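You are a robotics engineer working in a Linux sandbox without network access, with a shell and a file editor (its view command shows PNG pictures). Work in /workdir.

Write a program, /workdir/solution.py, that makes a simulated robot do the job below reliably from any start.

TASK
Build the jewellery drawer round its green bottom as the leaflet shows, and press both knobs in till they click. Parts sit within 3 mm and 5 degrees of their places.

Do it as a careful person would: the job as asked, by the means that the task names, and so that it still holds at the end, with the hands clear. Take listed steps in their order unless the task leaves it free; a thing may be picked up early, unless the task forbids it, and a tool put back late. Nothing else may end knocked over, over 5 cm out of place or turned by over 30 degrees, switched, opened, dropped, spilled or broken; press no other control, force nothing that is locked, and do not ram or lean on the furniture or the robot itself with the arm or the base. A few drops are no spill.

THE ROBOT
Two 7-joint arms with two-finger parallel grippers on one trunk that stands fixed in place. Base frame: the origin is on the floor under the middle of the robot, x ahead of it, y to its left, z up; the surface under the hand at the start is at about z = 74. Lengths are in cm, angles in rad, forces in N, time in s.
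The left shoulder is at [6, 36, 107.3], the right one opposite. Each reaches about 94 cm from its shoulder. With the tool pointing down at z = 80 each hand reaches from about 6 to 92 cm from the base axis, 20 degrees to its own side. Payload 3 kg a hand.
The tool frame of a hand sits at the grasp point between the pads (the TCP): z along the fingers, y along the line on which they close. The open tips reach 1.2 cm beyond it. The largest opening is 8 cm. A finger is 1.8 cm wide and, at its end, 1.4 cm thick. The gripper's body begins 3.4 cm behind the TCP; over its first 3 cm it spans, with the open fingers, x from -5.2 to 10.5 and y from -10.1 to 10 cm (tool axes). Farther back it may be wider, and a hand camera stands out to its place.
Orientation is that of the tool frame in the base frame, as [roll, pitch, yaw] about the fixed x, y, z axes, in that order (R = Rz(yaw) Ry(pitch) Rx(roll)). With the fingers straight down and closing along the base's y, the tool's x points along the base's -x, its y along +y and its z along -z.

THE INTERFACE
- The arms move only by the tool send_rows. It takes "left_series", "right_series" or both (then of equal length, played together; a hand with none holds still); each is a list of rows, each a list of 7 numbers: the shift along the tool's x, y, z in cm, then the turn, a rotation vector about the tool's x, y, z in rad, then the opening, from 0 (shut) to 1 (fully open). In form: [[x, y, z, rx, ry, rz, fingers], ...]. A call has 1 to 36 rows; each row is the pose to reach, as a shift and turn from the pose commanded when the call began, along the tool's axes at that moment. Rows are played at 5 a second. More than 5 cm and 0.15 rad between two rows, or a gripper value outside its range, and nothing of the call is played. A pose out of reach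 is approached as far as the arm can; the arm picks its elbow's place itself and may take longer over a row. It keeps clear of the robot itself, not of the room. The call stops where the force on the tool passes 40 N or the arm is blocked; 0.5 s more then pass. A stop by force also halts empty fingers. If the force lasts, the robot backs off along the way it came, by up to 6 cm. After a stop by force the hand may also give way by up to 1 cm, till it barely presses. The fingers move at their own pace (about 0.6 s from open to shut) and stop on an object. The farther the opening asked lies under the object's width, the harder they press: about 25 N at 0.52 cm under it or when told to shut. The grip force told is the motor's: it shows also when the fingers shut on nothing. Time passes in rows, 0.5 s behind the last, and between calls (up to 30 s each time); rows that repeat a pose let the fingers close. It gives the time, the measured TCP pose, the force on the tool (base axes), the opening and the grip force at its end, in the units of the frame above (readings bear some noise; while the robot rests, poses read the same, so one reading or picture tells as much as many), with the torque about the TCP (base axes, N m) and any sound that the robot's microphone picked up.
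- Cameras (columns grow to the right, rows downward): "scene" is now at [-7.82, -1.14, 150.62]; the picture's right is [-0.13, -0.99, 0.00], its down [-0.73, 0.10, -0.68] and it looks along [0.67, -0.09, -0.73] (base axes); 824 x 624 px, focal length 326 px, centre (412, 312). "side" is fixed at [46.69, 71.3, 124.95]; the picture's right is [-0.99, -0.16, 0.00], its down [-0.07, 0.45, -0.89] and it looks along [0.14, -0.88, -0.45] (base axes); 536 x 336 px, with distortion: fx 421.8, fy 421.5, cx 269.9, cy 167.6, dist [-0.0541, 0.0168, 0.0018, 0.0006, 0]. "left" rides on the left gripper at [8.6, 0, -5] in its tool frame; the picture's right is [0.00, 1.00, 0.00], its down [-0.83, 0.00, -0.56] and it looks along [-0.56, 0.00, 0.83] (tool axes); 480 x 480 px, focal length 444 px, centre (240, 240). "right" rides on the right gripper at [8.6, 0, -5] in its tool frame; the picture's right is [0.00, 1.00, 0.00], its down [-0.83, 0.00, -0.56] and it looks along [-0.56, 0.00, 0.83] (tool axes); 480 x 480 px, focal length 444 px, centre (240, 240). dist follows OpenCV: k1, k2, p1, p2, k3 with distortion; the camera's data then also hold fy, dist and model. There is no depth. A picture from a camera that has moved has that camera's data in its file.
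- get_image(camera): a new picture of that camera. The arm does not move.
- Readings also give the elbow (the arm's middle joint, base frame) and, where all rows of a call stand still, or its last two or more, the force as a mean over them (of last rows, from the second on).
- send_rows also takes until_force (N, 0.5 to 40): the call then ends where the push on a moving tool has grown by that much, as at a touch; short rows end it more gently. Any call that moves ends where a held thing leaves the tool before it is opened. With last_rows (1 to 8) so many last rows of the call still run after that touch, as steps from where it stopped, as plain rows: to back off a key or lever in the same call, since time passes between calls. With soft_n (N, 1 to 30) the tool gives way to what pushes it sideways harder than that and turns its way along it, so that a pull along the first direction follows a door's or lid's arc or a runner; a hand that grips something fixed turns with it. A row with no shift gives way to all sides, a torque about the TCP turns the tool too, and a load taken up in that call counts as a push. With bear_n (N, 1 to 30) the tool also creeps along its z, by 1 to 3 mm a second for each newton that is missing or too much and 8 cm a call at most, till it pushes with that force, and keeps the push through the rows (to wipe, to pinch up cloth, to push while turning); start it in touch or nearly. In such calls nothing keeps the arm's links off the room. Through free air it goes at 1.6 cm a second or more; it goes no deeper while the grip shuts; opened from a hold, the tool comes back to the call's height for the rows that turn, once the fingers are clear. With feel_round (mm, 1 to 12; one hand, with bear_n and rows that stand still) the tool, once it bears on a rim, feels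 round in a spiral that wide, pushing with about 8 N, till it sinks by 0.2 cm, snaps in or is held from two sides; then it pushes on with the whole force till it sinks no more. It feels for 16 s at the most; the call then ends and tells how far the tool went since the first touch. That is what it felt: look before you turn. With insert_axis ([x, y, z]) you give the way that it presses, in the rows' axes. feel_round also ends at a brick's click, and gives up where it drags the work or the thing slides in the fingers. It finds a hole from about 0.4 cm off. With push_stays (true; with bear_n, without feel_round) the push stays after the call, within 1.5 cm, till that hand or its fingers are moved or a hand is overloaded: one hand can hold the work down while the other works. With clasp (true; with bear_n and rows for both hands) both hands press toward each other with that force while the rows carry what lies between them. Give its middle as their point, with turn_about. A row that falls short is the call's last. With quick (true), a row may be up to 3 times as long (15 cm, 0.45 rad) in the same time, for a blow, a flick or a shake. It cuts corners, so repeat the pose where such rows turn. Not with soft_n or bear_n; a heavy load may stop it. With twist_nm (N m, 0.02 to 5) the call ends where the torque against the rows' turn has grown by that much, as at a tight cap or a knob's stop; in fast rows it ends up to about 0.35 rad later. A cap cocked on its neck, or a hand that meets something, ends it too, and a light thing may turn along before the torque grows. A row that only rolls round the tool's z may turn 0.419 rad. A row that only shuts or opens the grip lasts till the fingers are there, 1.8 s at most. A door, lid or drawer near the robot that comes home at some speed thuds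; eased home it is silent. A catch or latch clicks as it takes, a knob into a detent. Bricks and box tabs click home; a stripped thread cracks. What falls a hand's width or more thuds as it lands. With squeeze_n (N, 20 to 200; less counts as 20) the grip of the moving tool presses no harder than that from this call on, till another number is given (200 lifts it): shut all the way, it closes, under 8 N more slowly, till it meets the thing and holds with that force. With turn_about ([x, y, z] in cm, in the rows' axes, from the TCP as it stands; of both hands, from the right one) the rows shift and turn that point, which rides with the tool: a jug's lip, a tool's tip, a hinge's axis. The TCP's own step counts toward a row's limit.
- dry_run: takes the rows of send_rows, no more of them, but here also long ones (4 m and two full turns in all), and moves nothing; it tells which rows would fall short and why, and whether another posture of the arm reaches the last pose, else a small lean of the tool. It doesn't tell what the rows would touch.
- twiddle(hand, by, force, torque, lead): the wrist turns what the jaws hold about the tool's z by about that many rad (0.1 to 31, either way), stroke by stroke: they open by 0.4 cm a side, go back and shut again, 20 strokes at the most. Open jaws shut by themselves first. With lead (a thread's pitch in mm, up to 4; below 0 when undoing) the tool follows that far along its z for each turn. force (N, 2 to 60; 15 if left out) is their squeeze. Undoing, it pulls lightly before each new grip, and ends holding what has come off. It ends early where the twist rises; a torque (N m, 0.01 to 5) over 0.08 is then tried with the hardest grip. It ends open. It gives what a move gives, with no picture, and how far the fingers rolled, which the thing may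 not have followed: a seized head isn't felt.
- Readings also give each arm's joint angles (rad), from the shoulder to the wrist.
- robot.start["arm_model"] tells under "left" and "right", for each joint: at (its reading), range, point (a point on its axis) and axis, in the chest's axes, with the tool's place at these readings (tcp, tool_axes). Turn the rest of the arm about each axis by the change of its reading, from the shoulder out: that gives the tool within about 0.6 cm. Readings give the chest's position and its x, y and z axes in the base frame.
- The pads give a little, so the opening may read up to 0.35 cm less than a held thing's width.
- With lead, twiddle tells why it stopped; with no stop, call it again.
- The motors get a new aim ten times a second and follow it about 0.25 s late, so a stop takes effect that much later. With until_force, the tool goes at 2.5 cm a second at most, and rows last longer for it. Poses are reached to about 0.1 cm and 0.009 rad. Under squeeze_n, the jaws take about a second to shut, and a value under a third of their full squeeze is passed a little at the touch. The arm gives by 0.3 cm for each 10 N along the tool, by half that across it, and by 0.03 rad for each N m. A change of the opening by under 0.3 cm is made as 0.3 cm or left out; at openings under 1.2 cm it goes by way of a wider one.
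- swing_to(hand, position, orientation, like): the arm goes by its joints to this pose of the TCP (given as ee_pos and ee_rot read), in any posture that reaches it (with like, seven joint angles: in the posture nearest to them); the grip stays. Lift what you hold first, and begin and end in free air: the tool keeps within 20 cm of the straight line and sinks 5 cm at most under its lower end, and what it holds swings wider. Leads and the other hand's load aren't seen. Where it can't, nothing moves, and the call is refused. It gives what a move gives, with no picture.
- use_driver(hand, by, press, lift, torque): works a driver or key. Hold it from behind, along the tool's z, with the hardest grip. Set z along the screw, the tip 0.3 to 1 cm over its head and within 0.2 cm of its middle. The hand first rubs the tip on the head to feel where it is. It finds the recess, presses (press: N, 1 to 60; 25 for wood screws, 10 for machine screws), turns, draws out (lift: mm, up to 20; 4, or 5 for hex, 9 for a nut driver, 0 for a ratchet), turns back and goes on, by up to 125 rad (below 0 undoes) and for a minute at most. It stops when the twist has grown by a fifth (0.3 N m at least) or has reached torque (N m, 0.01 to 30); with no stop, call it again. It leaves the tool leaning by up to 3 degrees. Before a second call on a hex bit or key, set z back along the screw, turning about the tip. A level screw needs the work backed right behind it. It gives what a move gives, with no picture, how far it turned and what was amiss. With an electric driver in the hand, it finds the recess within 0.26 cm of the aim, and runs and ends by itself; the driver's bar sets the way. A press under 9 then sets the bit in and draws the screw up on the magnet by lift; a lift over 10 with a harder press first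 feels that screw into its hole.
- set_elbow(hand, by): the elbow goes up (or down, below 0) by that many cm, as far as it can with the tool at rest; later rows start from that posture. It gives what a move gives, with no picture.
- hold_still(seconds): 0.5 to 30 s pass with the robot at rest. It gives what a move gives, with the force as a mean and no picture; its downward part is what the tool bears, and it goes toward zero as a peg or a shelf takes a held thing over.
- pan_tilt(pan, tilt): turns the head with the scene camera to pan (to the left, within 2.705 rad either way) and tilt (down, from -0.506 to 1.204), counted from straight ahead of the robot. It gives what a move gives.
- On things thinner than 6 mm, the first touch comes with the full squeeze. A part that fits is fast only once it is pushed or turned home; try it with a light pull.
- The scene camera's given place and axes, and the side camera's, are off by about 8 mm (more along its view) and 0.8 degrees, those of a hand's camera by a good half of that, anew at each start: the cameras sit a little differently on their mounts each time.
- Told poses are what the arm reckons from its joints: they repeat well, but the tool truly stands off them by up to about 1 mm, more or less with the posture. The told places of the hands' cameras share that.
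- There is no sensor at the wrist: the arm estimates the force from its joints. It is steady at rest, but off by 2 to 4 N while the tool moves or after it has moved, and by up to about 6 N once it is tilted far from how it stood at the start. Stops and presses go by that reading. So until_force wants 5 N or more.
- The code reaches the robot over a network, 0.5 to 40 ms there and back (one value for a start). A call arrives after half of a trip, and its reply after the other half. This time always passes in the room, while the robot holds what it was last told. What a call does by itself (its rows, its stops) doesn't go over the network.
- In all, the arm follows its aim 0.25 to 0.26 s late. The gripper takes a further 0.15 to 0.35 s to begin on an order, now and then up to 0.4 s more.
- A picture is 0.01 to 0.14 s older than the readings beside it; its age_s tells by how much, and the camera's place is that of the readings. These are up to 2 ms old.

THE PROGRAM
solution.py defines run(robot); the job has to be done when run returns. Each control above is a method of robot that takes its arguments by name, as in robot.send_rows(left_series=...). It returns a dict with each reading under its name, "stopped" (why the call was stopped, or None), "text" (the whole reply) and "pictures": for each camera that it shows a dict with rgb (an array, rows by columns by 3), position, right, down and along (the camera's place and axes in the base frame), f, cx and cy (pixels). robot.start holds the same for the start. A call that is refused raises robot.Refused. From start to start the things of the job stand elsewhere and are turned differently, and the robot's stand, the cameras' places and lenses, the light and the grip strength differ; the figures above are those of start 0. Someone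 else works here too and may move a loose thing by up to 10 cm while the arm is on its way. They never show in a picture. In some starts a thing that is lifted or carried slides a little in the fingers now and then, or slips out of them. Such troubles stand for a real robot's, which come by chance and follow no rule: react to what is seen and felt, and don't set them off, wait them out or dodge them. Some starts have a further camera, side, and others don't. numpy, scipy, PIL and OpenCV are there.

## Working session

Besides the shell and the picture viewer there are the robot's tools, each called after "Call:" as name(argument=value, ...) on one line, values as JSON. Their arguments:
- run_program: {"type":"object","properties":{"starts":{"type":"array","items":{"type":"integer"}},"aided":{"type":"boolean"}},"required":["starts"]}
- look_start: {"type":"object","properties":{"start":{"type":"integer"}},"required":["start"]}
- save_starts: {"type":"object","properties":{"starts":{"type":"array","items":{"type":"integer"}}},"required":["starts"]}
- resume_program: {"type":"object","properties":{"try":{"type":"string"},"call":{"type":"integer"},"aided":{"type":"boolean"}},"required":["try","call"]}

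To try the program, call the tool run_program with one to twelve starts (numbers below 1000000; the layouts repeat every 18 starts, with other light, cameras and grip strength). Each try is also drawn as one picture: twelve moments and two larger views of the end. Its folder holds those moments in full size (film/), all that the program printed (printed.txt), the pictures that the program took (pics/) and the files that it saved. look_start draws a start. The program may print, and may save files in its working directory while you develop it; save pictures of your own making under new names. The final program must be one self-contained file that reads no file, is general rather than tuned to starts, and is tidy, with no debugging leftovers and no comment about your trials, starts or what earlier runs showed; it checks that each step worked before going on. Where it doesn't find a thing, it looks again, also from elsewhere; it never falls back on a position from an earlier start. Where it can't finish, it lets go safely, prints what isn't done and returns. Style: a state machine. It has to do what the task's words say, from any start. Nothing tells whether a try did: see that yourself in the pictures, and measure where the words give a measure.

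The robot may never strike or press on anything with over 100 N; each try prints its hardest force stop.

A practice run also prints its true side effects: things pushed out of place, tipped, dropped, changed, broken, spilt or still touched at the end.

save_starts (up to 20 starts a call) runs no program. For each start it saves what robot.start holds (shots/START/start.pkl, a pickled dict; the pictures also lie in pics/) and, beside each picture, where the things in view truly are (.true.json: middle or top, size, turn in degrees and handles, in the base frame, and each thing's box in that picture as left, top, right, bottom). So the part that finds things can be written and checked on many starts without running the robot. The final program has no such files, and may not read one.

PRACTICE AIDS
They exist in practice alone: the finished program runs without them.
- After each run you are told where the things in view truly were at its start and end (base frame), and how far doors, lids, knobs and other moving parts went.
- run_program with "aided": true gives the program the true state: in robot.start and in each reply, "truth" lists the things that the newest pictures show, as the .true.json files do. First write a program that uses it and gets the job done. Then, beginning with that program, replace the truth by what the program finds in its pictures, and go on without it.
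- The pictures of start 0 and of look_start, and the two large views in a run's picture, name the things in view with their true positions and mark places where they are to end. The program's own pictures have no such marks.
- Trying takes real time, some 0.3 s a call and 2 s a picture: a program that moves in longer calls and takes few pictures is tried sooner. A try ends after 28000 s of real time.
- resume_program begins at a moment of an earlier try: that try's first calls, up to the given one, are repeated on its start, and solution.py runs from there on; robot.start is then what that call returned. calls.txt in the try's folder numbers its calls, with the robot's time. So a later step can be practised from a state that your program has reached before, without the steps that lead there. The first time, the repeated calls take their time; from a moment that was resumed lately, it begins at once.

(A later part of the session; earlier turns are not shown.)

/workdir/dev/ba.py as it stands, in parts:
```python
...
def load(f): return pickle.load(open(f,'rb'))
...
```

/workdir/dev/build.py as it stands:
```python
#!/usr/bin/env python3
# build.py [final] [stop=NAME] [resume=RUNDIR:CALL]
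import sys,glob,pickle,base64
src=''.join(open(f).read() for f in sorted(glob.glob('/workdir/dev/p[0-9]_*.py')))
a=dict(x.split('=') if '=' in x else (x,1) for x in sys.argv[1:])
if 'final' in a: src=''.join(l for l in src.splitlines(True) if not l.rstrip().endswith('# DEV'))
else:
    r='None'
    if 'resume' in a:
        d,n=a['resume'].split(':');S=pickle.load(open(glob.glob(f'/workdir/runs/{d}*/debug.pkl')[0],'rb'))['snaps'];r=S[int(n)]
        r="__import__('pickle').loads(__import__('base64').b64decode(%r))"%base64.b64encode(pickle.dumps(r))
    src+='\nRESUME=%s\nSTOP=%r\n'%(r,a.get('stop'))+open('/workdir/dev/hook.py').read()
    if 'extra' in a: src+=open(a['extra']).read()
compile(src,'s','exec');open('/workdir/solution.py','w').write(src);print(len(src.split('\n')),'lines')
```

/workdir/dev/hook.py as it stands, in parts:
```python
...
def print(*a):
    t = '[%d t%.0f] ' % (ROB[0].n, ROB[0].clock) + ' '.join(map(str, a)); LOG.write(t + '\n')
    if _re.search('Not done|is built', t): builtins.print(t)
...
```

```bash
cd /workdir && cat dev/p4_plan.py
```

```text
# ------------------------------------------------------------------------------------ the leaflet

@dataclass
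class Step:
    """One part's place in the drawer: u runs along the face, v from front to back.

    mates name the parts that guide it, each with a point (u, v) and the ways in which it guides.
    entry is the height over its seat at which the part first meets another, release the height at
    which the fingers have to let go. dodge has rows of (height, u, v): shifts that keep it off the
    rims on the way in. dip has rows of (height, ahead, down) for a board that goes in with its far
    end first. outward is the way that takes it off the bottom's rim; hold picks one of its grips.
    """
    name: str
    kind: str
    place: tuple
    mates: list
    entry: float
    release: float = 0.0
    dodge: list = ((0, 0, 0),)
    dip: list = ((0, 0, 0),)
    outward: tuple = (0, 0)
    hold: int = 0


def leaflet_steps():
    sides = (("left", -1), ("right", 1))

    def walls(u, v, left, right, front, back):
        return ([(name, u, v + d, "u") for name in (left, right) for d in (-2, 2)]
                + [(name, u + d, v, "v") for name in (front, back) for d in (-2, 2)])

    mates = [("bottom", u, -6, "uv") for u in (-9, 9)]
    steps = [Step("face", "face", (0, -6.7, 0), mates, 1.0, dodge=[(0.05, 0, 0), (0.6, 0, -0.25)], outward=(0, -1))]
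    for (name, s), guide in zip(sides, ("face", "left side")):
        mates = [("face", 9.8 * s, -6.3, "uv"), (guide, 9.8 * s, 6.4, "u"), ("bottom", 9.8 * s, 6.4, "u")]
        steps.append(Step(f"{name} side", f"{name} side", (9.8 * s, 0.7, 0), mates, 5.0,
                          dodge=[(3.4, 0, 0), (4.6, 0, 0.12)], outward=(s, 0)))
    mates = [(f"{name} side", 9.6 * s, 6.4, "uv") for name, s in sides]
    steps.append(Step("end", "end", (0, 6.4, 0), mates, 5.0, outward=(0, 1)))
    dip = [(3.2, 0, 0), (3.8, 0.1, 0.4), (4.35, 0.1, 0.4), (4.5, -0.18, 0.4)]
    mates = [(f"{name} side", 9.5 * s, 0, "uv") for name, s in sides]
    steps.append(Step("long divider", "long divider", (0, 0, 0.5), mates, 4.9, dip=dip))
    for name, s in sides:
        mates = [("face", 3.2 * s, -6, "uv"), ("end", 3.2 * s, 6, "uv"), ("long divider", 3.2 * s, 0, "u")]
        steps.append(Step(f"{name} divider", "short divider", (3.2 * s, 0, 0.5), mates, 4.9, dip=dip))
    for name, v, wall, release, off_wall, hold in (
            ("back roll", -1.25, "long divider", 1.35, (0.04, -0.2, -0.2), 0),
            ("middle roll", -3.1, "long divider", 1.55, (0.04, -0.1, -0.1), 0),
            ("front roll", -4.95, "face", 2.45, (0, 0, 0.2), 1)):
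        dodge = list(zip((1.5, 2.1, 2.9, 4.1), (0, -0.1, -0.1, 0.2), np.take(off_wall, [0, 1, 1, 2])))
        mates = walls(-6.4, v, "left side", "left divider", wall, wall)
        steps.append(Step(name, "roll", (-6.4, v, 0.5), mates, 4.5, release, dodge, hold=hold))
    mates = walls(6.4, -3.1, "right divider", "right side", "face", "long divider")
    dodge = [(1.2, 0, 0), (1.9, 0.08, -0.08), (2.9, 0.08, -0.08), (4.1, -0.2, 0.2)]
    steps.append(Step("pillow", "pillow", (6.4, -3.1, 0.5), mates, 4.5, 0.9, dodge))
    for name, s, wall in (("front", -1, "face"), ("back", 1, "end")):
        mates = walls(0, 3.1 * s, "left divider", "right divider", wall, "long divider")
        dodge = [(1.0, 0, 0), (2.2, 0, -0.2 * s)]
        steps.append(Step(f"{name} cover", "cover", (0, 3.1 * s, 2.4), mates, 2.6, 0.38, dodge))
    for name, s in (("front", -1), ("back", 1)):
        mates = [(f"{name} cover", u, 3.1 * s, "uv") for u in (-2, 2)]
        steps.append(Step(f"{name} knob", "knob", (0, 3.1 * s, 2.8), mates, 0.6))
    for name, s in sides:
        mates = [("face", 5.8 * s + d, -7.3, "uv") for d in (-2, 2)]
        steps.append(Step(f"{name} pull", "pull", (5.8 * s, -8.0, 0.8), mates, 4.2, 1.2, [(2.6, 0, 0), (3.8, 0, -0.1)]))
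    return steps


STEPS = leaflet_steps()
PLACES = {"bottom": np.eye(4), **{step.name: shift(*step.place) for step in STEPS}}

KIT = [  # what looks alike, how many there are, how it rests
    (["leaflet"], 1, STANDING), (["bottom"], 1, STANDING), (["face"], 1, STANDING), (["end"], 1, RACKED),
    (["left side", "right side"], 2, RACKED), (["long divider"], 1, RACKED), (["short divider"], 2, RACKED),
    (["pillow"], 1, STANDING), (["roll"], 3, STANDING), (["cover"], 2, STANDING), (["stand"], 1, STANDING),
    (["pull"], 2, STANDING), (["knob"], 2, LYING)]
RACKS = [(["end"], 1.5), (["long divider"], 1.1), (["left side", "right side", "short divider"], 1.2)]
DRAWER = Shape([box(10.3, (-6, 8), (0, 5)), box(11.3, (-7.5, -5.9), (0, 5)), box(6.6, (-9, -7), (0, 5))])
BUILDING_SITE = Shape([box(12.7, (-10.4, 9.4), (0, 5))])
DRAWER_POINTS = wire(DRAWER.solids, 0.7)


def rack_under(things, height):
    """The rack in which some things stand side by side."""
    frame = level(things[0].pose)
    frame[2, 3] = TABLE
    corners = carry(inverse(frame), np.vstack([thing.corners for thing in things]))
    (x0, y0, _), (x1, y1, _) = corners.min(0) - 0.9, corners.max(0) + 0.9
    return Thing("rack", frame, Shape([box((x0, x1), (y0, y1), (0, height))]))


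def drawer_frame(name, thing, near):
    """The drawer's frame as one built-in part has it, of the like ones the nearest to a given frame."""
    count = LIKE_TURNED.get(thing.kind, 1)
    turn = yaw_of(near) - yaw_of(thing.pose)
    turn = turn if thing.kind == "knob" else np.rint(turn * count / (2 * np.pi)) * 2 * np.pi / count
    return level(thing.pose @ spin(Z, turn)) @ inverse(PLACES[name])


def guided_pose(step, built):
    """The pose at which a part best meets its mates as they now stand."""
    frame = built["bottom"].pose
    rows, offsets = list(0.01 * np.eye(3)), [0.0] * 3
    for name, u, v, ways in step.mates:
        moved = carry(inverse(frame) @ drawer_frame(name, built[name], frame), [u, v, 0]) - [u, v, 0]
        for axis, row in enumerate(([1, 0, -v], [0, 1, u])):
            if "uv"[axis] in ways:
                rows.append(row)
                offsets.append(moved[axis])
    du, dv, turn = np.linalg.lstsq(np.array(rows), np.array(offsets), rcond=None)[0]
    return level(frame) @ shift(du, dv) @ spin(Z, turn) @ PLACES[step.name]


def misfit(step, part, built):
    """How far a part lies off its place, as a share of what will do; a roll is shoved home by the next."""
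    frame = drawer_frame(step.name, part, built["bottom"].pose)
    off = inverse(guided_pose(step, built)) @ frame @ PLACES[step.name]
    return max(norm(off[:2, 3]) / (0.6 if step.kind == "roll" else 0.27),
               abs(yaw_of(off)) / min(0.08, 0.6 / part.shape.size.max()))


# ------------------------------------------------------------------------------------------ grips

LEANS = (0, -0.15, 0.15, -0.3, 0.3, -0.45, 0.45, 0.6)
ALONG_X, ALONG_Y = -np.pi / 2, 0.0
HOLDS = {  # where the fingertips go, the way they close, the width between them
    "face": [((0, 0, 3.2), ALONG_Y, 1.6)],
    "left side": [((0, -2.0, 3.2), ALONG_X, 1.0)],
    "right side": [((0, -2.0, 3.2), ALONG_X, 1.0)],
    "end": [((0, 0, 3.2), ALONG_Y, 1.0)],
    "long divider": [((0, 0, 1.15), ALONG_Y, 0.6)],
    "short divider": [((0, 1.6, 1.15), ALONG_X, 0.6)],
    "roll": [((0, 0, 1.35), ALONG_Y, 1.8), ((0, 0, 2.2), ALONG_X, 5.7)],
    "pillow": [((0, 0, 2.3), ALONG_X, 2.6)],
    "cover": [((0, 0, 0.5), ALONG_X, 6.6)],
    "knob": [((0, 0, 0.95), ALONG_Y, 1.3)],
    "pull": [((0, 0, 3.15), ALONG_Y, 2.0)],
}
PAD = np.mgrid[-0.7:0.71:0.14, 0:1, -0.5:1.11:0.1].reshape(3, -1).T


@dataclass(eq=False)
class Grip:
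    """The tool's pose in a thing's frame, and the landing at which the thing can be let go on the table.

    Fingers that come with a skew turn the thing as they shut; leeway is how much of that it will follow.
    """
    tool: np.ndarray
    width: float
    cost: float = 0.0
    leeway: float = 0.0
    skew: np.ndarray = None
    landing: np.ndarray = None
    opening: float = 8.0

    @property
    def square(self):
        return self.skew is None

    def on(self, thing):
        """The tool's pose as the fingers begin to shut."""
        return thing.pose @ (self.tool if self.square else self.tool @ self.skew)


def upright_grips(kind, hold):
    """The grips with which a part goes into the drawer: from above, straight or leaning."""
    tips, across, width = HOLDS[kind][hold]
    count = LIKE_TURNED.get(kind, 1)
    turns = [(2 * np.pi * k / count, 0) for k in range(count)] + [(0, np.pi)] * (count == 1)
    for (turn, flip), lean in itertools.product(turns, LEANS):
        tool = (spin(Z, turn) @ pose_of(tips + 0.6 * abs(np.sin(lean)) * Z) @ spin(Z, across + flip)
                @ spin(Y, lean) @ DOWN @ shift(z=-1.2))
        tail_hidden = kind.endswith("side") and tool[1, 0] > 0
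        yield Grip(tool, width, 4 * abs(lean) + 1.5 * tail_hidden)


def knob_grips(leans):
    """Grips across the head of a lying knob; a lean above zero lifts the camera's side."""
    for lean in leans:
        tool = spin(Z, 0.0 if lean >= 0 else np.pi) @ spin(Y, lean) @ DOWN
        tips = carry(tool, [(x, 0, z) for x in (-1, 1) for x, z in ((0.65 * x, 1.15), (0.9 * x, 0.85))])
        tool = shift(-0.825 - tips[:, 0].min(), 0, TABLE + 0.13 - tips[:, 2].min()) @ tool
        yield Grip(inverse(LYING) @ tool, 1.3)


def pinch(shape, tool):
    """The grip that the pads get on a shape near a tool pose, or None if they would not hold it."""
    enter, leave = np.array([solid.span(carry(tool, PAD), tool[:3, 1]) for solid in shape.solids]).transpose(1, 0, 2)
    near, far = np.where(leave > enter, enter, np.inf).min(0), np.where(leave > enter, leave, -np.inf).max(0)
    touching = np.sum((near < near.min() + 0.1) & (far > far.max() - 0.1))
    if touching < 8 or not 0.4 < far.max() - near.min() < 7:
        return None
    return Grip(tool @ shift(y=(far.max() + near.min()) / 2), far.max() - near.min(), 20 / touching)


def square_grips(thing):
    """Grips from above across a thing's axes, however it lies: deep or shallow, straight or leaning."""
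    shape, up = thing.shape, thing.pose[2, :3]
    axes = [unit(np.cross(up, Z)), Z] if thing.kind == "knob" and abs(up[2]) < 0.9 else [X, Y, Z]
    for across in (sign * axis for axis in axes for sign in (1, -1) if abs(axis @ up) < 0.7):
        down = unit((up @ across) * across - up)
        frame = pose_of(shape.centroid)
        frame[:3, :3] = np.c_[np.cross(across, down), across, down]
        corners = carry(inverse(frame), shape.corners)
        half, top, foot = abs(corners[:, 0]).max(), corners[:, 2].min(), corners[:, 2].max()
        offsets = np.r_[0, half - 1, 1 - half] if half > 1.7 else [0]
        offsets = np.r_[offsets, [x for x in (-7, -4.6, -2.5, 2.5, 4.6, 7) if abs(x) < half - 1.5]]
        deep = min(foot - 0.15, top + 2.0)
        depths = [deep, top + 0.8] if deep > top + 1.3 else [deep]
        for x, depth, lean in itertools.product(offsets, depths, (0, -0.25, 0.25, -0.5, 0.5, -0.7, 0.7, -0.82, 0.82)):
            grip = pinch(shape, frame @ shift(x, 0, depth - 0.6 * abs(np.sin(lean))) @ spin(Y, lean) @ shift(z=-1.2))
            if grip:
                yield replace(grip, cost=grip.cost + 3 * abs(lean) + 0.3 * abs(x) + (depth < deep),
                              leeway=np.arctan2(half - abs(x) - 0.4, grip.width / 2) * (shape.size.max() < 10))


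def with_skews(thing, grips):
    """The grips, and such as meet the thing turned or tipped a little against them."""
    for grip in grips:
        tool = thing.pose @ grip.tool
        turns = [turn for turn in (-0.5, -0.25, 0.25, 0.5) if abs(turn) < grip.leeway]
        slope = np.arcsin(tool[2, 1])
        tips = {-0.2, -0.1, 0, 0.1, 0.2} if abs(slope) < 0.1 else {0, slope / 2, slope}
        for turn, tip in itertools.product([0] + turns, tips):
            step = np.r_[abs(tip) * grip.width / 2 * Z, turn * Z + tip * unit(tool[:3, 0] * [1, 1, 0])]
            skew = inverse(tool) @ nudged(tool, step, carry(tool, [0, 0, 1.2])) if turn or tip else None
            yield replace(grip, cost=grip.cost + 16 * abs(turn) + 25 * abs(tip), skew=skew)


def free_opening(thing, grip, scene):
    """The best opening with which the hand gets to a grip and up again, or None."""
    tool = grip.on(thing)
    if hand_room(tool, grip.width + 0.3, scene) < -0.1:
        return None
    way = [tool, tool @ shift(z=-2), tool @ shift(z=-4.5), tool @ shift(z=-9), shift(z=2.5) @ tool]
    for margin in (0.7, 0.45, 0.27) if grip.square else (1.2, 0.7):
        opening = min(grip.width + 2 * margin, 8)
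        if (all(hand_room(pose, opening, scene) >= 0 for pose in way)
                and hand_room(tool, opening - 0.3, [thing]) >= 0):
            return opening
    return None


# --------------------------------------------------------------------------------------- planning

@dataclass
class Seat:
    """Where a carried thing goes. If it has anchors, they are looked at again on the way there.

    rests is how the thing turns once it is let go; an offer is a place in the air, for the other hand.
    """
    locate: callable
    anchors: list = ()
    entry: float = 2.0
    release: float = 0.0
    step: Step = None
    rests: np.ndarray = field(default_factory=lambda: np.eye(4))
    cost: float = 0.0
    offer: bool = False


@dataclass
class Move:
    thing: Thing
    arm: Arm
    grip: Grip
    seat: Seat
    attempt: int = 0
    views: list = None


def plan_moves(thing, grips, seats, arms, scene):
    """The ways to take a thing to one of the seats, the best first; the first arm is preferred."""
    places = [(seat, shift(z=seat.release) @ seat.locate()) for seat in seats]
    options = []
    for arm, grip in itertools.product(arms, list(grips)):
        pick = grip.on(thing)
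        first = min(arm.slack(pick), arm.slack(pick @ shift(z=-9)))
        cost = grip.cost + 0.15 * max(3 - first, 0) + 0.2 * (arm is not arms[0]) + failure_cost(thing, arm, grip)
        for seat, place in places if first > 0 else ():
            second = arm.slack(place @ grip.tool)
            if second > 0:
                swing = abs(arm.bearings(pick)[0] - arm.bearings(place @ grip.tool)[0])
                options.append((cost + seat.cost + 0.2 * max(4 - second, 0) + 0.1 * swing, arm, grip, seat, place))
    openings = {}
    for _, arm, grip, seat, place in sorted(options, key=lambda option: option[0]):
        if grip not in openings:
            openings[grip] = grip.opening if arm.load else free_opening(thing, grip, scene)
        if openings[grip] and all(hand_room(shift(z=up) @ place @ grip.tool, grip.width, scene) >= -0.12
                                  for up in (0, 2)):
            yield Move(thing, arm, replace(grip, opening=openings[grip]), seat)


def usable(thing, grips, arms, scene):
    """The best few of the grips that are in reach and have room."""
    grips = sorted(grips, key=lambda grip: grip.cost + min(failure_cost(thing, arm, grip) for arm in arms))
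    near = (grip for grip in grips
            if any(min(arm.slack(grip.on(thing)), arm.slack(grip.on(thing) @ shift(z=-9))) > 0 for arm in arms))
    return itertools.islice((grip for grip in near if arms[0].load or free_opening(thing, grip, scene)), 6)


def failure_cost(thing, arm, grip):
    """What speaks against a grip because ones like it have failed."""
    return sum(1 + (arm is other) for other, failed in thing.failures
               if np.dot(apart(grip.tool, failed.tool), (1, 2)) < 0.8)


def landing(shape, grip, stance):
    """The least askew pose on the table at which the hand has room and from which a shape falls into a stance."""
    axis = np.cross((stance @ grip.tool)[:3, 2], -Z)
    limit = 0.7 * tipping(shape, stance, unit(np.cross(axis, Z))) if norm(axis) > 0.1 else 0.0
    for askew in np.arange(0, min(limit, 0.55) + 1e-6, 0.06):
        pose = on_table(shape, spin(unit(axis), askew) @ stance)
        if hand_room(pose @ grip.tool, grip.width + 0.5, []) >= -0.03:
            return pose
    return None


def free_places(thing, stance, mat, scene, arms):
    """Shifts and turns that lay a thing on the mat with room round it and in easy reach, each with a cost."""
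    corner, cell = np.array([16.0, -68.0]), 0.5
    cells = np.insert(np.indices((176, 272)).transpose(1, 2, 0) * cell + corner, 2, TABLE + 0.3, axis=2)
    spare = np.min([other.distance(cells) for other in scene] + [1 - mat.distance(cells)], axis=0)
    spots = np.mgrid[32:86:2.0, -52:53:2.0].reshape(2, -1).T
    nearest = np.min([norm(spots - arm.shoulder[:2]) for arm in arms], axis=0)
    effort = 0.15 * norm(spots - thing.middle[:2]) + 0.5 * np.maximum(abs(nearest - 54) - 10, 0)
    places = []
    for turn in np.arange(8) * np.pi / 4:
        outline = np.unique(np.rint(carry(spin(Z, turn) @ stance, thing.shape.skin)[:, :2] / cell), axis=0)
        least = spare[tuple(((spots[:, None] - corner) / cell + outline).astype(int).T)].min(0)
        costs = effort - 2 * np.minimum(least, 4) - 0.5 * np.minimum(least, 6)
        places += [(costs[k], shift(*spots[k]) @ spin(Z, turn)) for k in np.argsort(costs + 99 * (least < 1.2))[:40]
                   if least[k] >= 1.2]
    return places


def swept(start, goal):
    """Points along the rim of the bottom on its way from one pose to another."""
    turn, way = wrap(yaw_of(goal) - yaw_of(start)), goal[:3, 3] - start[:3, 3]
    skin = SHAPES["bottom"].skin
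    return np.vstack([carry(nudged(start, t * np.r_[way, turn * Z], start[:3, 3]), skin[::2])
                      for t in np.linspace(0, 1, 3 + int(norm(way) / 3 + abs(turn) * 5))])


def off_site(pose, site):
    """How far the points of the bottom lie from their places at a site, as a mean."""
    return np.hypot(norm(site[:2, 3] - pose[:2, 3]), GYRATION * wrap(yaw_of(site) - yaw_of(pose)))


def in_the_way(things, start, site):
    """The things that lie on the bottom, on its way to a site or too near to the drawer there."""
    way, drawer, felt = swept(start, site), Thing("drawer", site, DRAWER), Thing("bottom", shift(z=0.25) @ start)
    found = []
    for thing in things:
        margin = 2.4 if thing.corners[:, 2].max() > TABLE + 3 else 0.8
        snug = min(room(carry(start, SHAPES["bottom"].skin), [thing]) - 0.05, 0.5)
        if ((off_site(start, site) > 0.7 and room(way, [thing]) < snug) or room(thing.skin, [felt]) < -0.15
                or (thing.kind != "face" and room(thing.skin, [drawer]) < margin)):
            found.append(thing)
    return found


def plan_site(bottom, loose, fixed, arms):
    """Where to build: near the bottom, in reach of both hands, with room for them all round."""
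    leaflet = next(thing for thing in fixed if thing.kind == "leaflet")
    start = bottom.pose
    askew = wrap(-np.pi / 2 - yaw_of(start))
    turns = {0.0, askew, *np.linspace(0, askew, 1 + int(abs(askew) / 0.2))}
    hands = [shift(0, 6.4, 4.4) @ DOWN] + [shift(u, -1, 4.4) @ spin(Z, np.pi / 2) @ DOWN for u in (-9.8, 9.8)]
    options = []
    for dx, dy, turn in itertools.product(np.arange(-18, 11), np.arange(-18, 22), turns):
        site = nudged(start, np.r_[dx, dy, 0, turn * Z], start[:3, 3])
        cost = (np.hypot(dx, dy) + 8 * abs(turn)) * 0.3 + 1.5 * bool(dx or dy or turn)
        cost += 12 * max(abs(askew - turn) - 0.3, 0)
        for arm in arms:
            far = norm(carry(site, [(u, v, 0) for u in (-8, 8) for v in (-3, 2)])[:, :2] - arm.shoulder[:2]).max()
            cost += 0.4 * max(far - 76, 0) + 0.8 * max(far - 80, 0)
        options.append((cost, site))
    best, least, snug = None, np.inf, min(room(bottom.skin, fixed), 0.3) - 0.05
    for cost, site in sorted(options, key=lambda option: option[0]):
        if cost > least:
            break
        if (room(carry(site, DRAWER_POINTS), fixed) > 1.2 and room(swept(start, site), fixed) > snug
                and min(hand_room(site @ hand, 2, [leaflet]) for hand in hands) > 1.2):
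            cost += sum(6 if thing.kind == "face" else 2.5 for thing in in_the_way(loose, start, site))
            if cost < least:
                best, least = site, cost
    if best is None:
        raise Trouble("there is no room to build the drawer")
    return best


def plan_strokes(bottom, site, scene):
    """Strokes that draw the bottom toward a site, the best first: a point on it, its way, the new pose."""
    options = []
    for u, v, most in itertools.product((-7, 0, 7), (-3.5, 0, 3.5), (1, 2, 4, 10)):
        spot, pose = np.array([u, v, 0.5]), bottom.pose
        way = (carry(site, spot) - carry(pose, spot)) * [1, 1, 0]
        way = unit(way) * min(norm(way), most)
        for _ in range(4):
            lever = pose[:3, :2] @ spot[:2]
            turn = np.cross(lever, way / 4) / (lever @ lever + GYRATION ** 2)
            pose = nudged(pose, np.r_[way / 4, turn], carry(pose, spot))
        if apart(pose, bottom.pose)[1] < 0.35:
            options.append((off_site(pose, site), carry(bottom.pose, spot), way, pose))
    snug = min(room(bottom.skin, scene), 0.3) - 0.05
    for rest, point, way, pose in sorted(options, key=lambda option: option[0]):
        if rest < off_site(bottom.pose, site) - 0.05 and room(swept(bottom.pose, pose), scene) > snug:
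            yield point, way, pose


def plan_touch(points, opening, way, heading, arms, scene):
    """An arm and a tool pose that put the fingertips on one of the points and take them some way on, or None."""
    options = []
    for arm, point, turn, lean in itertools.product(arms, points, np.arange(12) * np.pi / 6, (0, -0.2, -0.4, 0.3)):
        tool = pose_of(point + 0.65 * abs(lean) * Z) @ spin(Z, heading + turn) @ spin(Y, lean) @ DOWN @ shift(z=-1.2)
        if min(arm.slack(tool), arm.slack(pose_of(way) @ tool)) > 0.5:
            swing = abs(arm.bearings(tool)[0] - arm.bearings(arm.aim)[0])
            options.append((0.2 * swing + 8 * abs(lean) + 3 * norm(point - points[0]) + (arm is not arms[0]), arm, tool))
    for _, arm, tool in sorted(options, key=lambda option: option[0]):
        if all(hand_room(pose_of(np.multiply(way, t) + 0.2 * Z) @ tool, opening, scene) >= 0 for t in (0, 0.5, 1)):
            return arm, tool
    return None


def plan_route(arm, goal, opening, scene):
    """Waypoints to a goal: up, over everything and down."""
    start, hang = arm.aim, 3.0
    if arm.load:
        load = carry(arm.load.pose, arm.load.thing.shape.skin)
        hang = max(1.5, *(pose[2, 3] - carry(pose, load)[:, 2].min() for pose in (start, goal)))
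    best, most = None, -np.inf
    for extra, back in ((0, 0), (0, 6), (5, 0), (5, 12), (14, 8), (24, 0)):
        height = TABLE + 6.8 + hang + extra
        ends = [shift(z=max(height - pose[2, 3], 0)) @ pose for pose in (start, goal)]
        route = [ends[0], *[shift(x=-back) @ end for end in ends if back], ends[1], goal]
        poses = [pose for a, b in zip(route[:-2], route[1:-1]) for pose in arm.between(a, b, 3, 0.2)]
        spare = min(min(hand_room(pose, opening, scene), arm.slack(pose) + 1.8,
                        room(carry(pose, load), scene) if arm.load else 4) for pose in poses)
        if spare > most:
            best, most = route, spare
        if spare > 0.8:
            break
    if most < -0.3:
        raise Trouble(f"the {arm.name} hand finds no free way")
    return best


def vantages(arm, other, target, distance, scene):
    """Poses from which the hand's camera sees a point steeply from above, well apart from each other."""
    heading = arm.bearings(arm.aim)[0]
    options, eyes = [], []
    for turn, slant in itertools.product(np.arange(-5, 6) * np.pi / 6, (0.05, 0.2, 0.35, 0.5, 0.65, 0.8)):
        pose = arm.aiming(target, distance, heading + turn, slant)
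        if arm.slack(pose) > 1:
            options.append((slant + 0.2 * abs(arm.bearings(pose)[0] - heading), pose))
    for _, pose in sorted(options, key=lambda option: option[0]):
        eye = (pose @ arm.mount)[:2, 3]
        if (all(abs(eye - earlier).min() > 0.2 * distance for earlier in eyes)
                and hand_room(pose, 8, scene) > 1.5 and arm.reaches(other, pose)):
            eyes.append(eye)
            yield pose
```

```bash
cd /workdir && export OMP_NUM_THREADS=1 OPENBLAS_NUM_THREADS=1 && ls runs | tail -20 && python3 - <<'E'
import pickle,glob
for r in ('018_start43','018_start45'):
    S=pickle.load(open(glob.glob(f'/workdir/runs/{r}*/debug.pkl')[0],'rb'))['snaps']
    print(r,[(k,v['state'],len(v['built'])) for k,v in S.items()])
E
grep -n FLIP runs/018_start45*/log.txt | head -3 | cut -c1-220; grep -n FLIP runs/018_start43*/log.txt | head -3 | cut -c1-220; cat dev/score.py
```

```text
015_start20
015_start24
015_start29
015_start33
016_start3
017_start0
017_start24
017_start29
018_start37
018_start38
018_start39
018_start40
018_start41
018_start43
018_start44
018_start45
019_start24
019_start38
019_start40
019_start45
018_start43 [(46, 'plan', 1), (51, 'search', 1), (70, 'check', 1), (76, 'plan', 1), (99, 'plan', 1), (112, 'check', 1), (118, 'plan', 1), (145, 'check', 2), (152, 'plan', 2), (189, 'check', 3), (196, 'plan', 3), (210, 'search', 3), (228, 'check', 3), (234, 'plan', 3), (268, 'check', 4), (275, 'plan', 4), (311, 'check', 5), (318, 'plan', 5), (348, 'check', 6), (355, 'plan', 6), (385, 'check', 7), (392, 'plan', 7), (424, 'check', 8), (431, 'plan', 8), (461, 'check', 9), (468, 'plan', 9), (491, 'check', 10), (498, 'search', 9), (516, 'plan', 9), (525, 'search', 9), (553, 'plan', 9), (599, 'check', 9), (605, 'plan', 9), (614, 'search',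 9), (634, 'check', 9), (640, 'plan', 9), (739, 'check', 9), (745, 'plan', 9), (841, 'plan', 9), (887, 'check', 9), (893, 'plan', 9), (987, 'check', 9), (993, 'plan', 9), (1073, 'plan', 9), (1119, 'check', 9), (1125, 'plan', 9), (1233, 'plan', 9), (1279, 'check', 9), (1285, 'plan', 9)]
018_start45 [(46, 'plan', 1), (59, 'check', 1), (65, 'plan', 1), (92, 'check', 2), (99, 'plan', 2), (136, 'check', 3), (143, 'plan', 3), (175, 'check', 4), (182, 'plan', 4), (218, 'check', 5), (225, 'plan', 5), (255, 'check', 6), (262, 'plan', 6), (292, 'check', 7), (299, 'plan', 7), (329, 'check', 8), (336, 'plan', 8), (359, 'check', 9), (366, 'plan', 9), (395, 'check', 10), (402, 'plan', 10), (429, 'check', 11), (436, 'plan', 11), (460, 'check', 12), (467, 'plan', 12), (492, 'plan', 12), (501, 'search', 12), (520, 'check', 12), (526, 'plan', 12), (551, 'check', 13), (558, 'plan', 13), (584, 'check', 14), (591, 'plan', 14), (613, 'plan', 14), (617, 'search', 14), (727, 'search', 14), (822, 'search', 14), (918, 'check', 14), (924, 'plan', 14), (949, 'plan', 14), (996, 'plan', 14), (1043, 'plan', 14), (1090, 'plan', 14), (1137, 'plan', 14), (1184, 'plan', 14), (1231, 'plan', 14), (1278, 'plan', 14), (1325, 'plan', 14), (1372, 'plan', 14), (1419, 'plan', 14), (1467, 'plan', 14), (1514, 'plan', 14), (1561, 'plan', 14), (1609, 'plan', 14), (1656, 'plan', 14), (1703, 'plan', 14), (1750, 'plan', 14)]
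1096:  #616 t777 r n18  p[ 51.85 -43.65  85.63] F[ 0.  1. -0.] gap7.99   FLIP [1.145, 0.559, -1.222, 2.454, 0.894, 0.689, 0.267]
1101:  #621 t780 r n7  p[ 53.02 -46.18 101.12] F[ 0.  0. -1.] gap7.99   FLIP [0.859, 0.374, -1.311, 2.039, 0.627, 1.552, 0.335]
1102:  #623 t781 r n6  p[ 47.06 -35.67  99.64] F[-0.  0. -1.] gap7.99   FLIP [1.892, 0.728, -1.977, 2.519, 0.801, 1.189, 0.429]
895:  #555 t692 r n13  p[ 52.07 -50.16 105.81] F[-1.  1.  1.] gap8.00   FLIP [0.932, -0.459, -1.138, 2.288, -0.464, 1.103, 0.051]
898:  #558 t696 r n8  p[ 46.04 -38.49 104.44] F[-4.  0.  1.] gap8.00   FLIP [1.119, -0.113, -1.206, 2.154, 0.03, 1.611, 0.232]
907:  #576 t719 r n16  p[ 59.78 -27.31 106.69] F[-3. -1.  0.] gap8.00   FLIP [1.152, 0.176, -1.131, 1.958, 0.431, 1.302, 0.855]
import sys,glob,pickle,re,numpy as np
def score(d):
    D=pickle.load(open(d+'/debug.pkl','rb'));L=open(d+'/log.txt').read()
    last={}
    for n in sorted(D['views']):
        T=D['views'][n]['truth']
        if sum(t['name'] in('drawer side','drawer face','drawer end','lined drawer bottom') for t in T)>=4: last=T
    out=''
    if last:
        b=[t for t in last if t['name']=='lined drawer bottom'][0];a=np.radians(b['yaw']);a=a if np.sin(a)<0 else a+np.pi
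        R=np.array([[np.cos(a),np.sin(a),0],[-np.sin(a),np.cos(a),0],[0,0,1]])
        P={'drawer face':[(0,-6.7,2.5)],'drawer end':[(0,6.4,2.5)],'drawer side':[(-9.8,.7,2.5),(9.8,.7,2.5)],'long divider':[(0,0,1.75)],'short divider':[(-3.2,0,1.75),(3.2,0,1.75)],'ring roll':[(-6.4,v,1.85) for v in(-1.25,-3.1,-4.95)],'watch pillow':[(6.4,-3.1,2.3)],'small cover':[(0,-3.1,2.9),(0,3.1,2.9)],'drawer pull':[(-5.8,-8,2.9),(5.8,-8,2.9)],'ebony knob':[(0,-3.1,3.75),(0,3.1,3.75)]}
        E=[]
        for t in last:
            if t['name'] in P:
                p=R@(np.array(t['centre'])-[*b['centre'][:2],74]);e=min(np.linalg.norm(p-q) for q in P[t['name']]);dy=(t['yaw']-b['yaw']+90)%180-90
                E.append((e,t['name'],t['tilt'],0 if 'knob' in t['name'] else dy))
        out='%d parts seen, worst %.2f %s tilt %d yaw %d'%(len(E),*max(E)[:2],max(e[2] for e in E),max(abs(e[3]) for e in E))
    print(d.split('/')[-1],out,'snaps',L.count('heard: snap'))
    for l in L.split('\n'):
        m=re.search(r'FLAW (.*): off \[(.*)\] turned (.*) support (.*) free (.*) rise (.*) proud',l)
        if m:
            if max(map(abs,map(float,m[2].split())))<.17 and float(m[4])>.45 and float(m[5])-float(m[4])<.12: continue
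            print('   ',l[:170])
        elif l.startswith('['): print('   ',l[:170])
        elif 'Error' in l or 'File "' in l or 'REFUSED' in l: print('   ',l[:170])
    if ' FLIP' in L: print('    FLIP x',L.count(' FLIP'))
for p in sys.argv[1:]:
    for d in sorted(glob.glob(f'/workdir/runs/{p}*')): score(d)
```

```bash
cd /workdir && export OMP_NUM_THREADS=1 OPENBLAS_NUM_THREADS=1 && python3 dev/build.py resume=018_start45:617 && sed -n 1,12p runs/018_start45/calls.txt | cut -c1-150; sed -n 615,622p runs/018_start45/calls.txt | cut -c1-150
```

```text
2426 lines
1 0.9 s send_rows
2 4.2 s send_rows
3 5.1 s send_rows
4 7.0 s send_rows
5 8.9 s send_rows
6 8.9 s get_image
7 10.6 s send_rows
8 10.7 s get_image
9 12.2 s send_rows
10 12.2 s get_image
11 14.3 s send_rows
12 14.3 s get_image
615 773.3 s send_rows
616 777.4 s send_rows
617 777.4 s get_image
618 777.5 s dry_run
619 777.5 s dry_run
620 777.6 s dry_run
621 779.5 s send_rows
622 779.5 s get_image
```

Call:
resume_program(try="018_start45", call=617, aided=true)

```text
start 45: the program ran to its end; ended at 1581 s after 629 calls; force stops 0; side effects: none; picture: runs/020_start45/film.png
truly, at the start (base frame, cm): lined drawer bottom middle [55.0, -12.6, 74.2], turned -97.0 degrees; drawer face middle [42.6, -8.4, 76.5], turned -87.0 degrees; drawer end middle [36.2, -12.0, 76.8], turned -90.0 degrees; drawer side middle [58.3, 9.5, 76.8], turned -90.0 degrees; short divider middle [58.3, 18.0, 75.6], turned -90.0 degrees; drawer side middle [58.3, 5.0, 76.8], turned -90.0 degrees; short divider middle [58.3, 13.8, 75.6], turned -90.0 degrees; long divider middle [45.8, 12.5, 75.6], turned -90.0 degrees; ring roll middle [41.1, -48.9, 75.4], turned 80.0 degrees; ring roll middle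 [41.1, -27.6, 75.4], turned -56.0 degrees; ring roll middle [57.3, -34.2, 75.4], turned -145.0 degrees; watch pillow middle [73.1, -37.2, 75.8], turned 163.0 degrees; small cover middle [34.9, -36.3, 74.5], turned 83.0 degrees; drawer pull middle [52.2, 23.2, 76.1], turned -111.0 degrees; small cover middle [43.5, -40.4, 74.5], turned -91.0 degrees; drawer pull middle [36.8, 11.0, 76.1], turned -125.0 degrees
truly, at the end (base frame, cm): lined drawer bottom middle [55.3, -12.4, 74.2], turned -97.0 degrees; drawer face middle [48.6, -11.6, 76.5], turned -96.0 degrees; drawer end middle [61.7, -13.1, 76.5], turned -97.0 degrees; drawer side middle [57.2, -2.7, 76.5], turned -96.0 degrees; short divider middle [55.0, -15.6, 75.7], turned -97.0 degrees; drawer side middle [54.9, -22.2, 76.5], turned -97.0 degrees; long divider middle [55.4, -12.4, 75.7], turned -97.0 degrees; ring roll middle [51.1, -5.5, 75.9], turned 83.0 degrees; ring roll middle [54.8, -5.9, 75.9], turned -97.0 degrees; ring roll middle [52.9, -5.6, 75.9], turned -97.0 degrees; watch pillow middle [51.5, -18.3, 76.3], turned 83.0 degrees; small cover middle [58.5, -12.7, 76.9], turned 84.0 degrees; drawer pull middle [52.2, 23.2, 76.1], turned -111.0 degrees; small cover middle [52.3, -12.1, 76.9], turned -97.0 degrees; drawer pull middle [36.8, 11.0, 76.1], turned -125.0 degrees; ebony knob middle [60.4, -36.4, 74.7], turned -8.0 degrees
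[1246 t1581] Not done: back knob, left pull, right pull
```

```bash
cd /workdir && python3 dev/score.py 020 | head -60; head -60 runs/020_start45/log.txt | cut -c1-200
```

```text
020_start45 15 parts seen, worst 29.17 drawer pull tilt 0 yaw 28 snaps 1
    [637 t803] found the knob at [ 49.1 -53.5  74.7]
    [752 t963] pick: the knob is not where it was
    [770 t975] found the knob at [ 60.2 -36.8  74.9]
    [817 t1037] align: the place for the knob is not where it was
    [900 t1145] align: the place for the knob is not where it was
    [937 t1190] align: the place for the knob is not where it was
    [1020 t1296] align: the place for the knob is not where it was
    [1057 t1341] align: the place for the knob is not where it was
    [1140 t1446] align: the place for the knob is not where it was
    [1175 t1488] approach: the place for the knob is not where it was
    [1246 t1581] Not done: back knob, left pull, right pull
    [1246 t1581] calls 1246 cpu 28
    FLIP x 18
== search #617 
  #618 t780 r n11  p[ 51.89 -50.01 105.9 ] F[-1.  1. -1.] gap7.99   FLIP [1.679, 0.426, -2.058, 2.3, 0.431, 1.086, -0.628]
  #619 t785 r n0 hand=right posit=[52.0, -50.0, 106.0] orien=[3.141592653589793, 2.220446049250313e-16, 3.141592653589793] like=[-0.3, -0.1, 0.0, 2.3, 0.0, 1.0, -0.3] p[ 52.01 -50.04 106.02] F[ 1.  1.
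  #623 t787 r n7  p[ 54.68 -43.76 101.24] F[ 1. -1. -2.] gap7.99  
  #625 t789 r n8  p[ 43.83 -48.45  99.67] F[-0. -0.  0.] gap7.99  
  #627 t792 r n16  p[ 58.49 -54.86  98.01] F[ 1.  0. -1.] gap7.99  
  #632 t796 r n8  p[ 47.04 -50.09  87.19] F[-1. -1.  1.] gap7.99  
  #634 t797 r n6  p[ 49.94 -55.04  87.53] F[-0.  0. -0.] gap7.99  
  #636 t803 r n24  p[ 48.54 -53.29  87.71] F[ 1.  1. -2.] gap7.99  
[637 t803] found the knob at [ 49.1 -53.5  74.7]
== plan #637 
== check #637 
  #640 t809 r n13  p[ 58.05 -14.16  94.47] F[ 1.  0. -2.] gap7.99  
  #642 t811 r n6  p[ 50.87 -10.06  94.02] F[ 0.  1. -0.] gap7.99  
  fit0 14 [641, 643] sup 0.65/0.63 n 3904 [-0.06  0.04 -0.1 ] [ 0.    -0.    -0.001]
  fit1 face [641, 643] sup 0.69/0.68 n 594 [-0.   -0.02 -0.01] [-0.    -0.     0.003]
  fit2 left side [641, 643] sup 0.72/0.61 n 348 [ 0.02  0.02 -0.01] [ 0.   -0.    0.01]
  fit3 right side [641, 643] sup 0.72/0.56 n 359 [ 0.    0.01 -0.02] [-0. -0.  0.]
  fit4 end [641, 643] sup 0.81/0.71 n 495 [-0.03  0.01  0.04] [-0.     0.    -0.001]
  fit5 roll [641, 643] sup 0.68/0.62 n 173 [ 0.07 -0.    0.01] [-0.     0.    -0.002]
  fit6 roll [641, 643] sup 0.64/0.59 n 149 [0.07 0.   0.01] [-0.     0.    -0.003]
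  fit7 roll [641, 643] sup 0.62/0.56 n 129 [ 0.04  0.02 -0.04] [ 0.    -0.     0.005]
  fit8 pillow [641, 643] sup 0.53/0.45 n 285 [-0.1   0.01 -0.  ] [-0.    -0.    -0.001]
  fit9 cover [641, 643] sup 0.84/0.78 n 270 [-0.01  0.02  0.02] [ 0.    -0.    -0.001]
  fit10 cover [641, 643] sup 0.74/0.70 n 397 [-0.01 -0.01  0.01] [-0.    -0.    -0.001]
== plan #643 
== pick #644 ('knob', 'right', None, 'lean 0.50', 'width 1.3 open 2.7', '')
  #645 t816 r n12  p[ 43.94 -53.08  83.89] F[-0.  1.  2.] gap7.99  
  #646 t817 r n3  p[ 43.94 -53.13  83.35] F[-0. -1.  2.] gap7.99  
  fit11 knob [647] sup 0.81/0.77 n 101 [-0.34  0.13  0.01] [0.    0.    0.021]
  #648 t819 r n8  p[ 46.35 -53.25  78.3 ] F[-1. -1.  2.] gap2.74  
  fit12 knob [647, 649] sup 0.65/0.62 n 188 [ 0.17 -0.03 -0.12] [-0.    -0.     0.001]
  #650 t820 r n3  p[ 46.99 -53.3   77.37] F[-1.  0.  2.] gap2.74  
  #651 t822 r n9 until=8 p[ 48.05 -53.36  75.51] F[-1. -0.  4.] gap2.74  
  #652 t824 r n6 squee=60 p[ 48.05 -53.37  75.51] F[ 0. -1.  2.] gap1.25  
  fit13 knob [653] sup 0.71/0.38 n 60 [-0.09 -0.02 -0.21] [ 0. -0.  0.]
  fit14 knob [653] sup 0.77/0.40 n 52 [-0.11 -0.   -0.23] [0.005 0.083 0.   ]
  fit15 knob [653] sup 0.75/0.40 n 54 [-0.04 -0.   -0.  ] [0.    0.008 0.   ]
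  #654 t826 r n4  p[ 48.04 -53.34  76.7 ] F[ 1. -0.  1.] gap1.25  
== approach #654 
  #655 t827 r n5  p[ 48.06 -53.35  82.68] F[ 0. -1.  1.] gap1.25  
  #656 t831 r n13  p[ 52.51 -38.64  82.73] F[ 2.  0. -3.] gap1.25  
  #657 t832 r n3  p[ 52.52 -38.64  82.07] F[ 2. -0. -3.] gap1.25  
  fit16 knob [658] sup 0.79/0.41 n 52 [-0.02 -0.02  0.01] [0. 0. 0.]
  fit17 stand [658] sup 0.67/0.62 n 95 [-0.07  0.06 -0.03] [ 0.    -0.     0.001]
== align #658 
  #659 t834 r n8  p[ 52.5  -38.58  77.97] F[ 2. -0. -3.] gap1.25  
  fit18 knob [660] sup 0.85/0.43 n 52 [-0.03 -0.    0.01] [0. 0. 0.]
  fit19 stand [658, 660] sup 0.70/0.67 n 191 [-0.01  0.02 -0.  ] [ 0.    -0.     0.001]
  #661 t835 r n2  p[ 52.48 -38.57  77.42] F[ 3.  0. -3.] gap1.25  
== lower #661 
  #662 t837 r n6 until=7 p[ 52.55 -38.58  77.03] F[ 3.  0. -4.] gap1.25 stopped in row 6: TOUCH 
== let_go #662 
  #663 t839 r n6  p[ 52.56 -38.58  77.02] F[ 3.  0. -4.] gap1.83  
  #664 t841 r n6  p[ 52.55 -38.54  80.61] F[ 3.  0. -4.] gap1.83  
== plan #664 
== pick #665 ('knob', 'right', 'front knob', 'lean 0.00', 'width 1.3 open 2.7', '')
  #666 t842 r n3  p[ 52.59 -38.56  83.81] F[ 2. -0. -4.] gap1.83  
  #667 t849 r n30  p[ 51.84 -38.59  85.74] F[-0. -1.  0.] gap7.99   FLIP [-1.485, 0.771, 1.34, 2.445, -1.101, 0.859, -2.457]
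  fit20 knob [668] sup 0.67/0.61 n 99 [0.4  0.17 0.03] [ 0.    -0.    -0.428]
```

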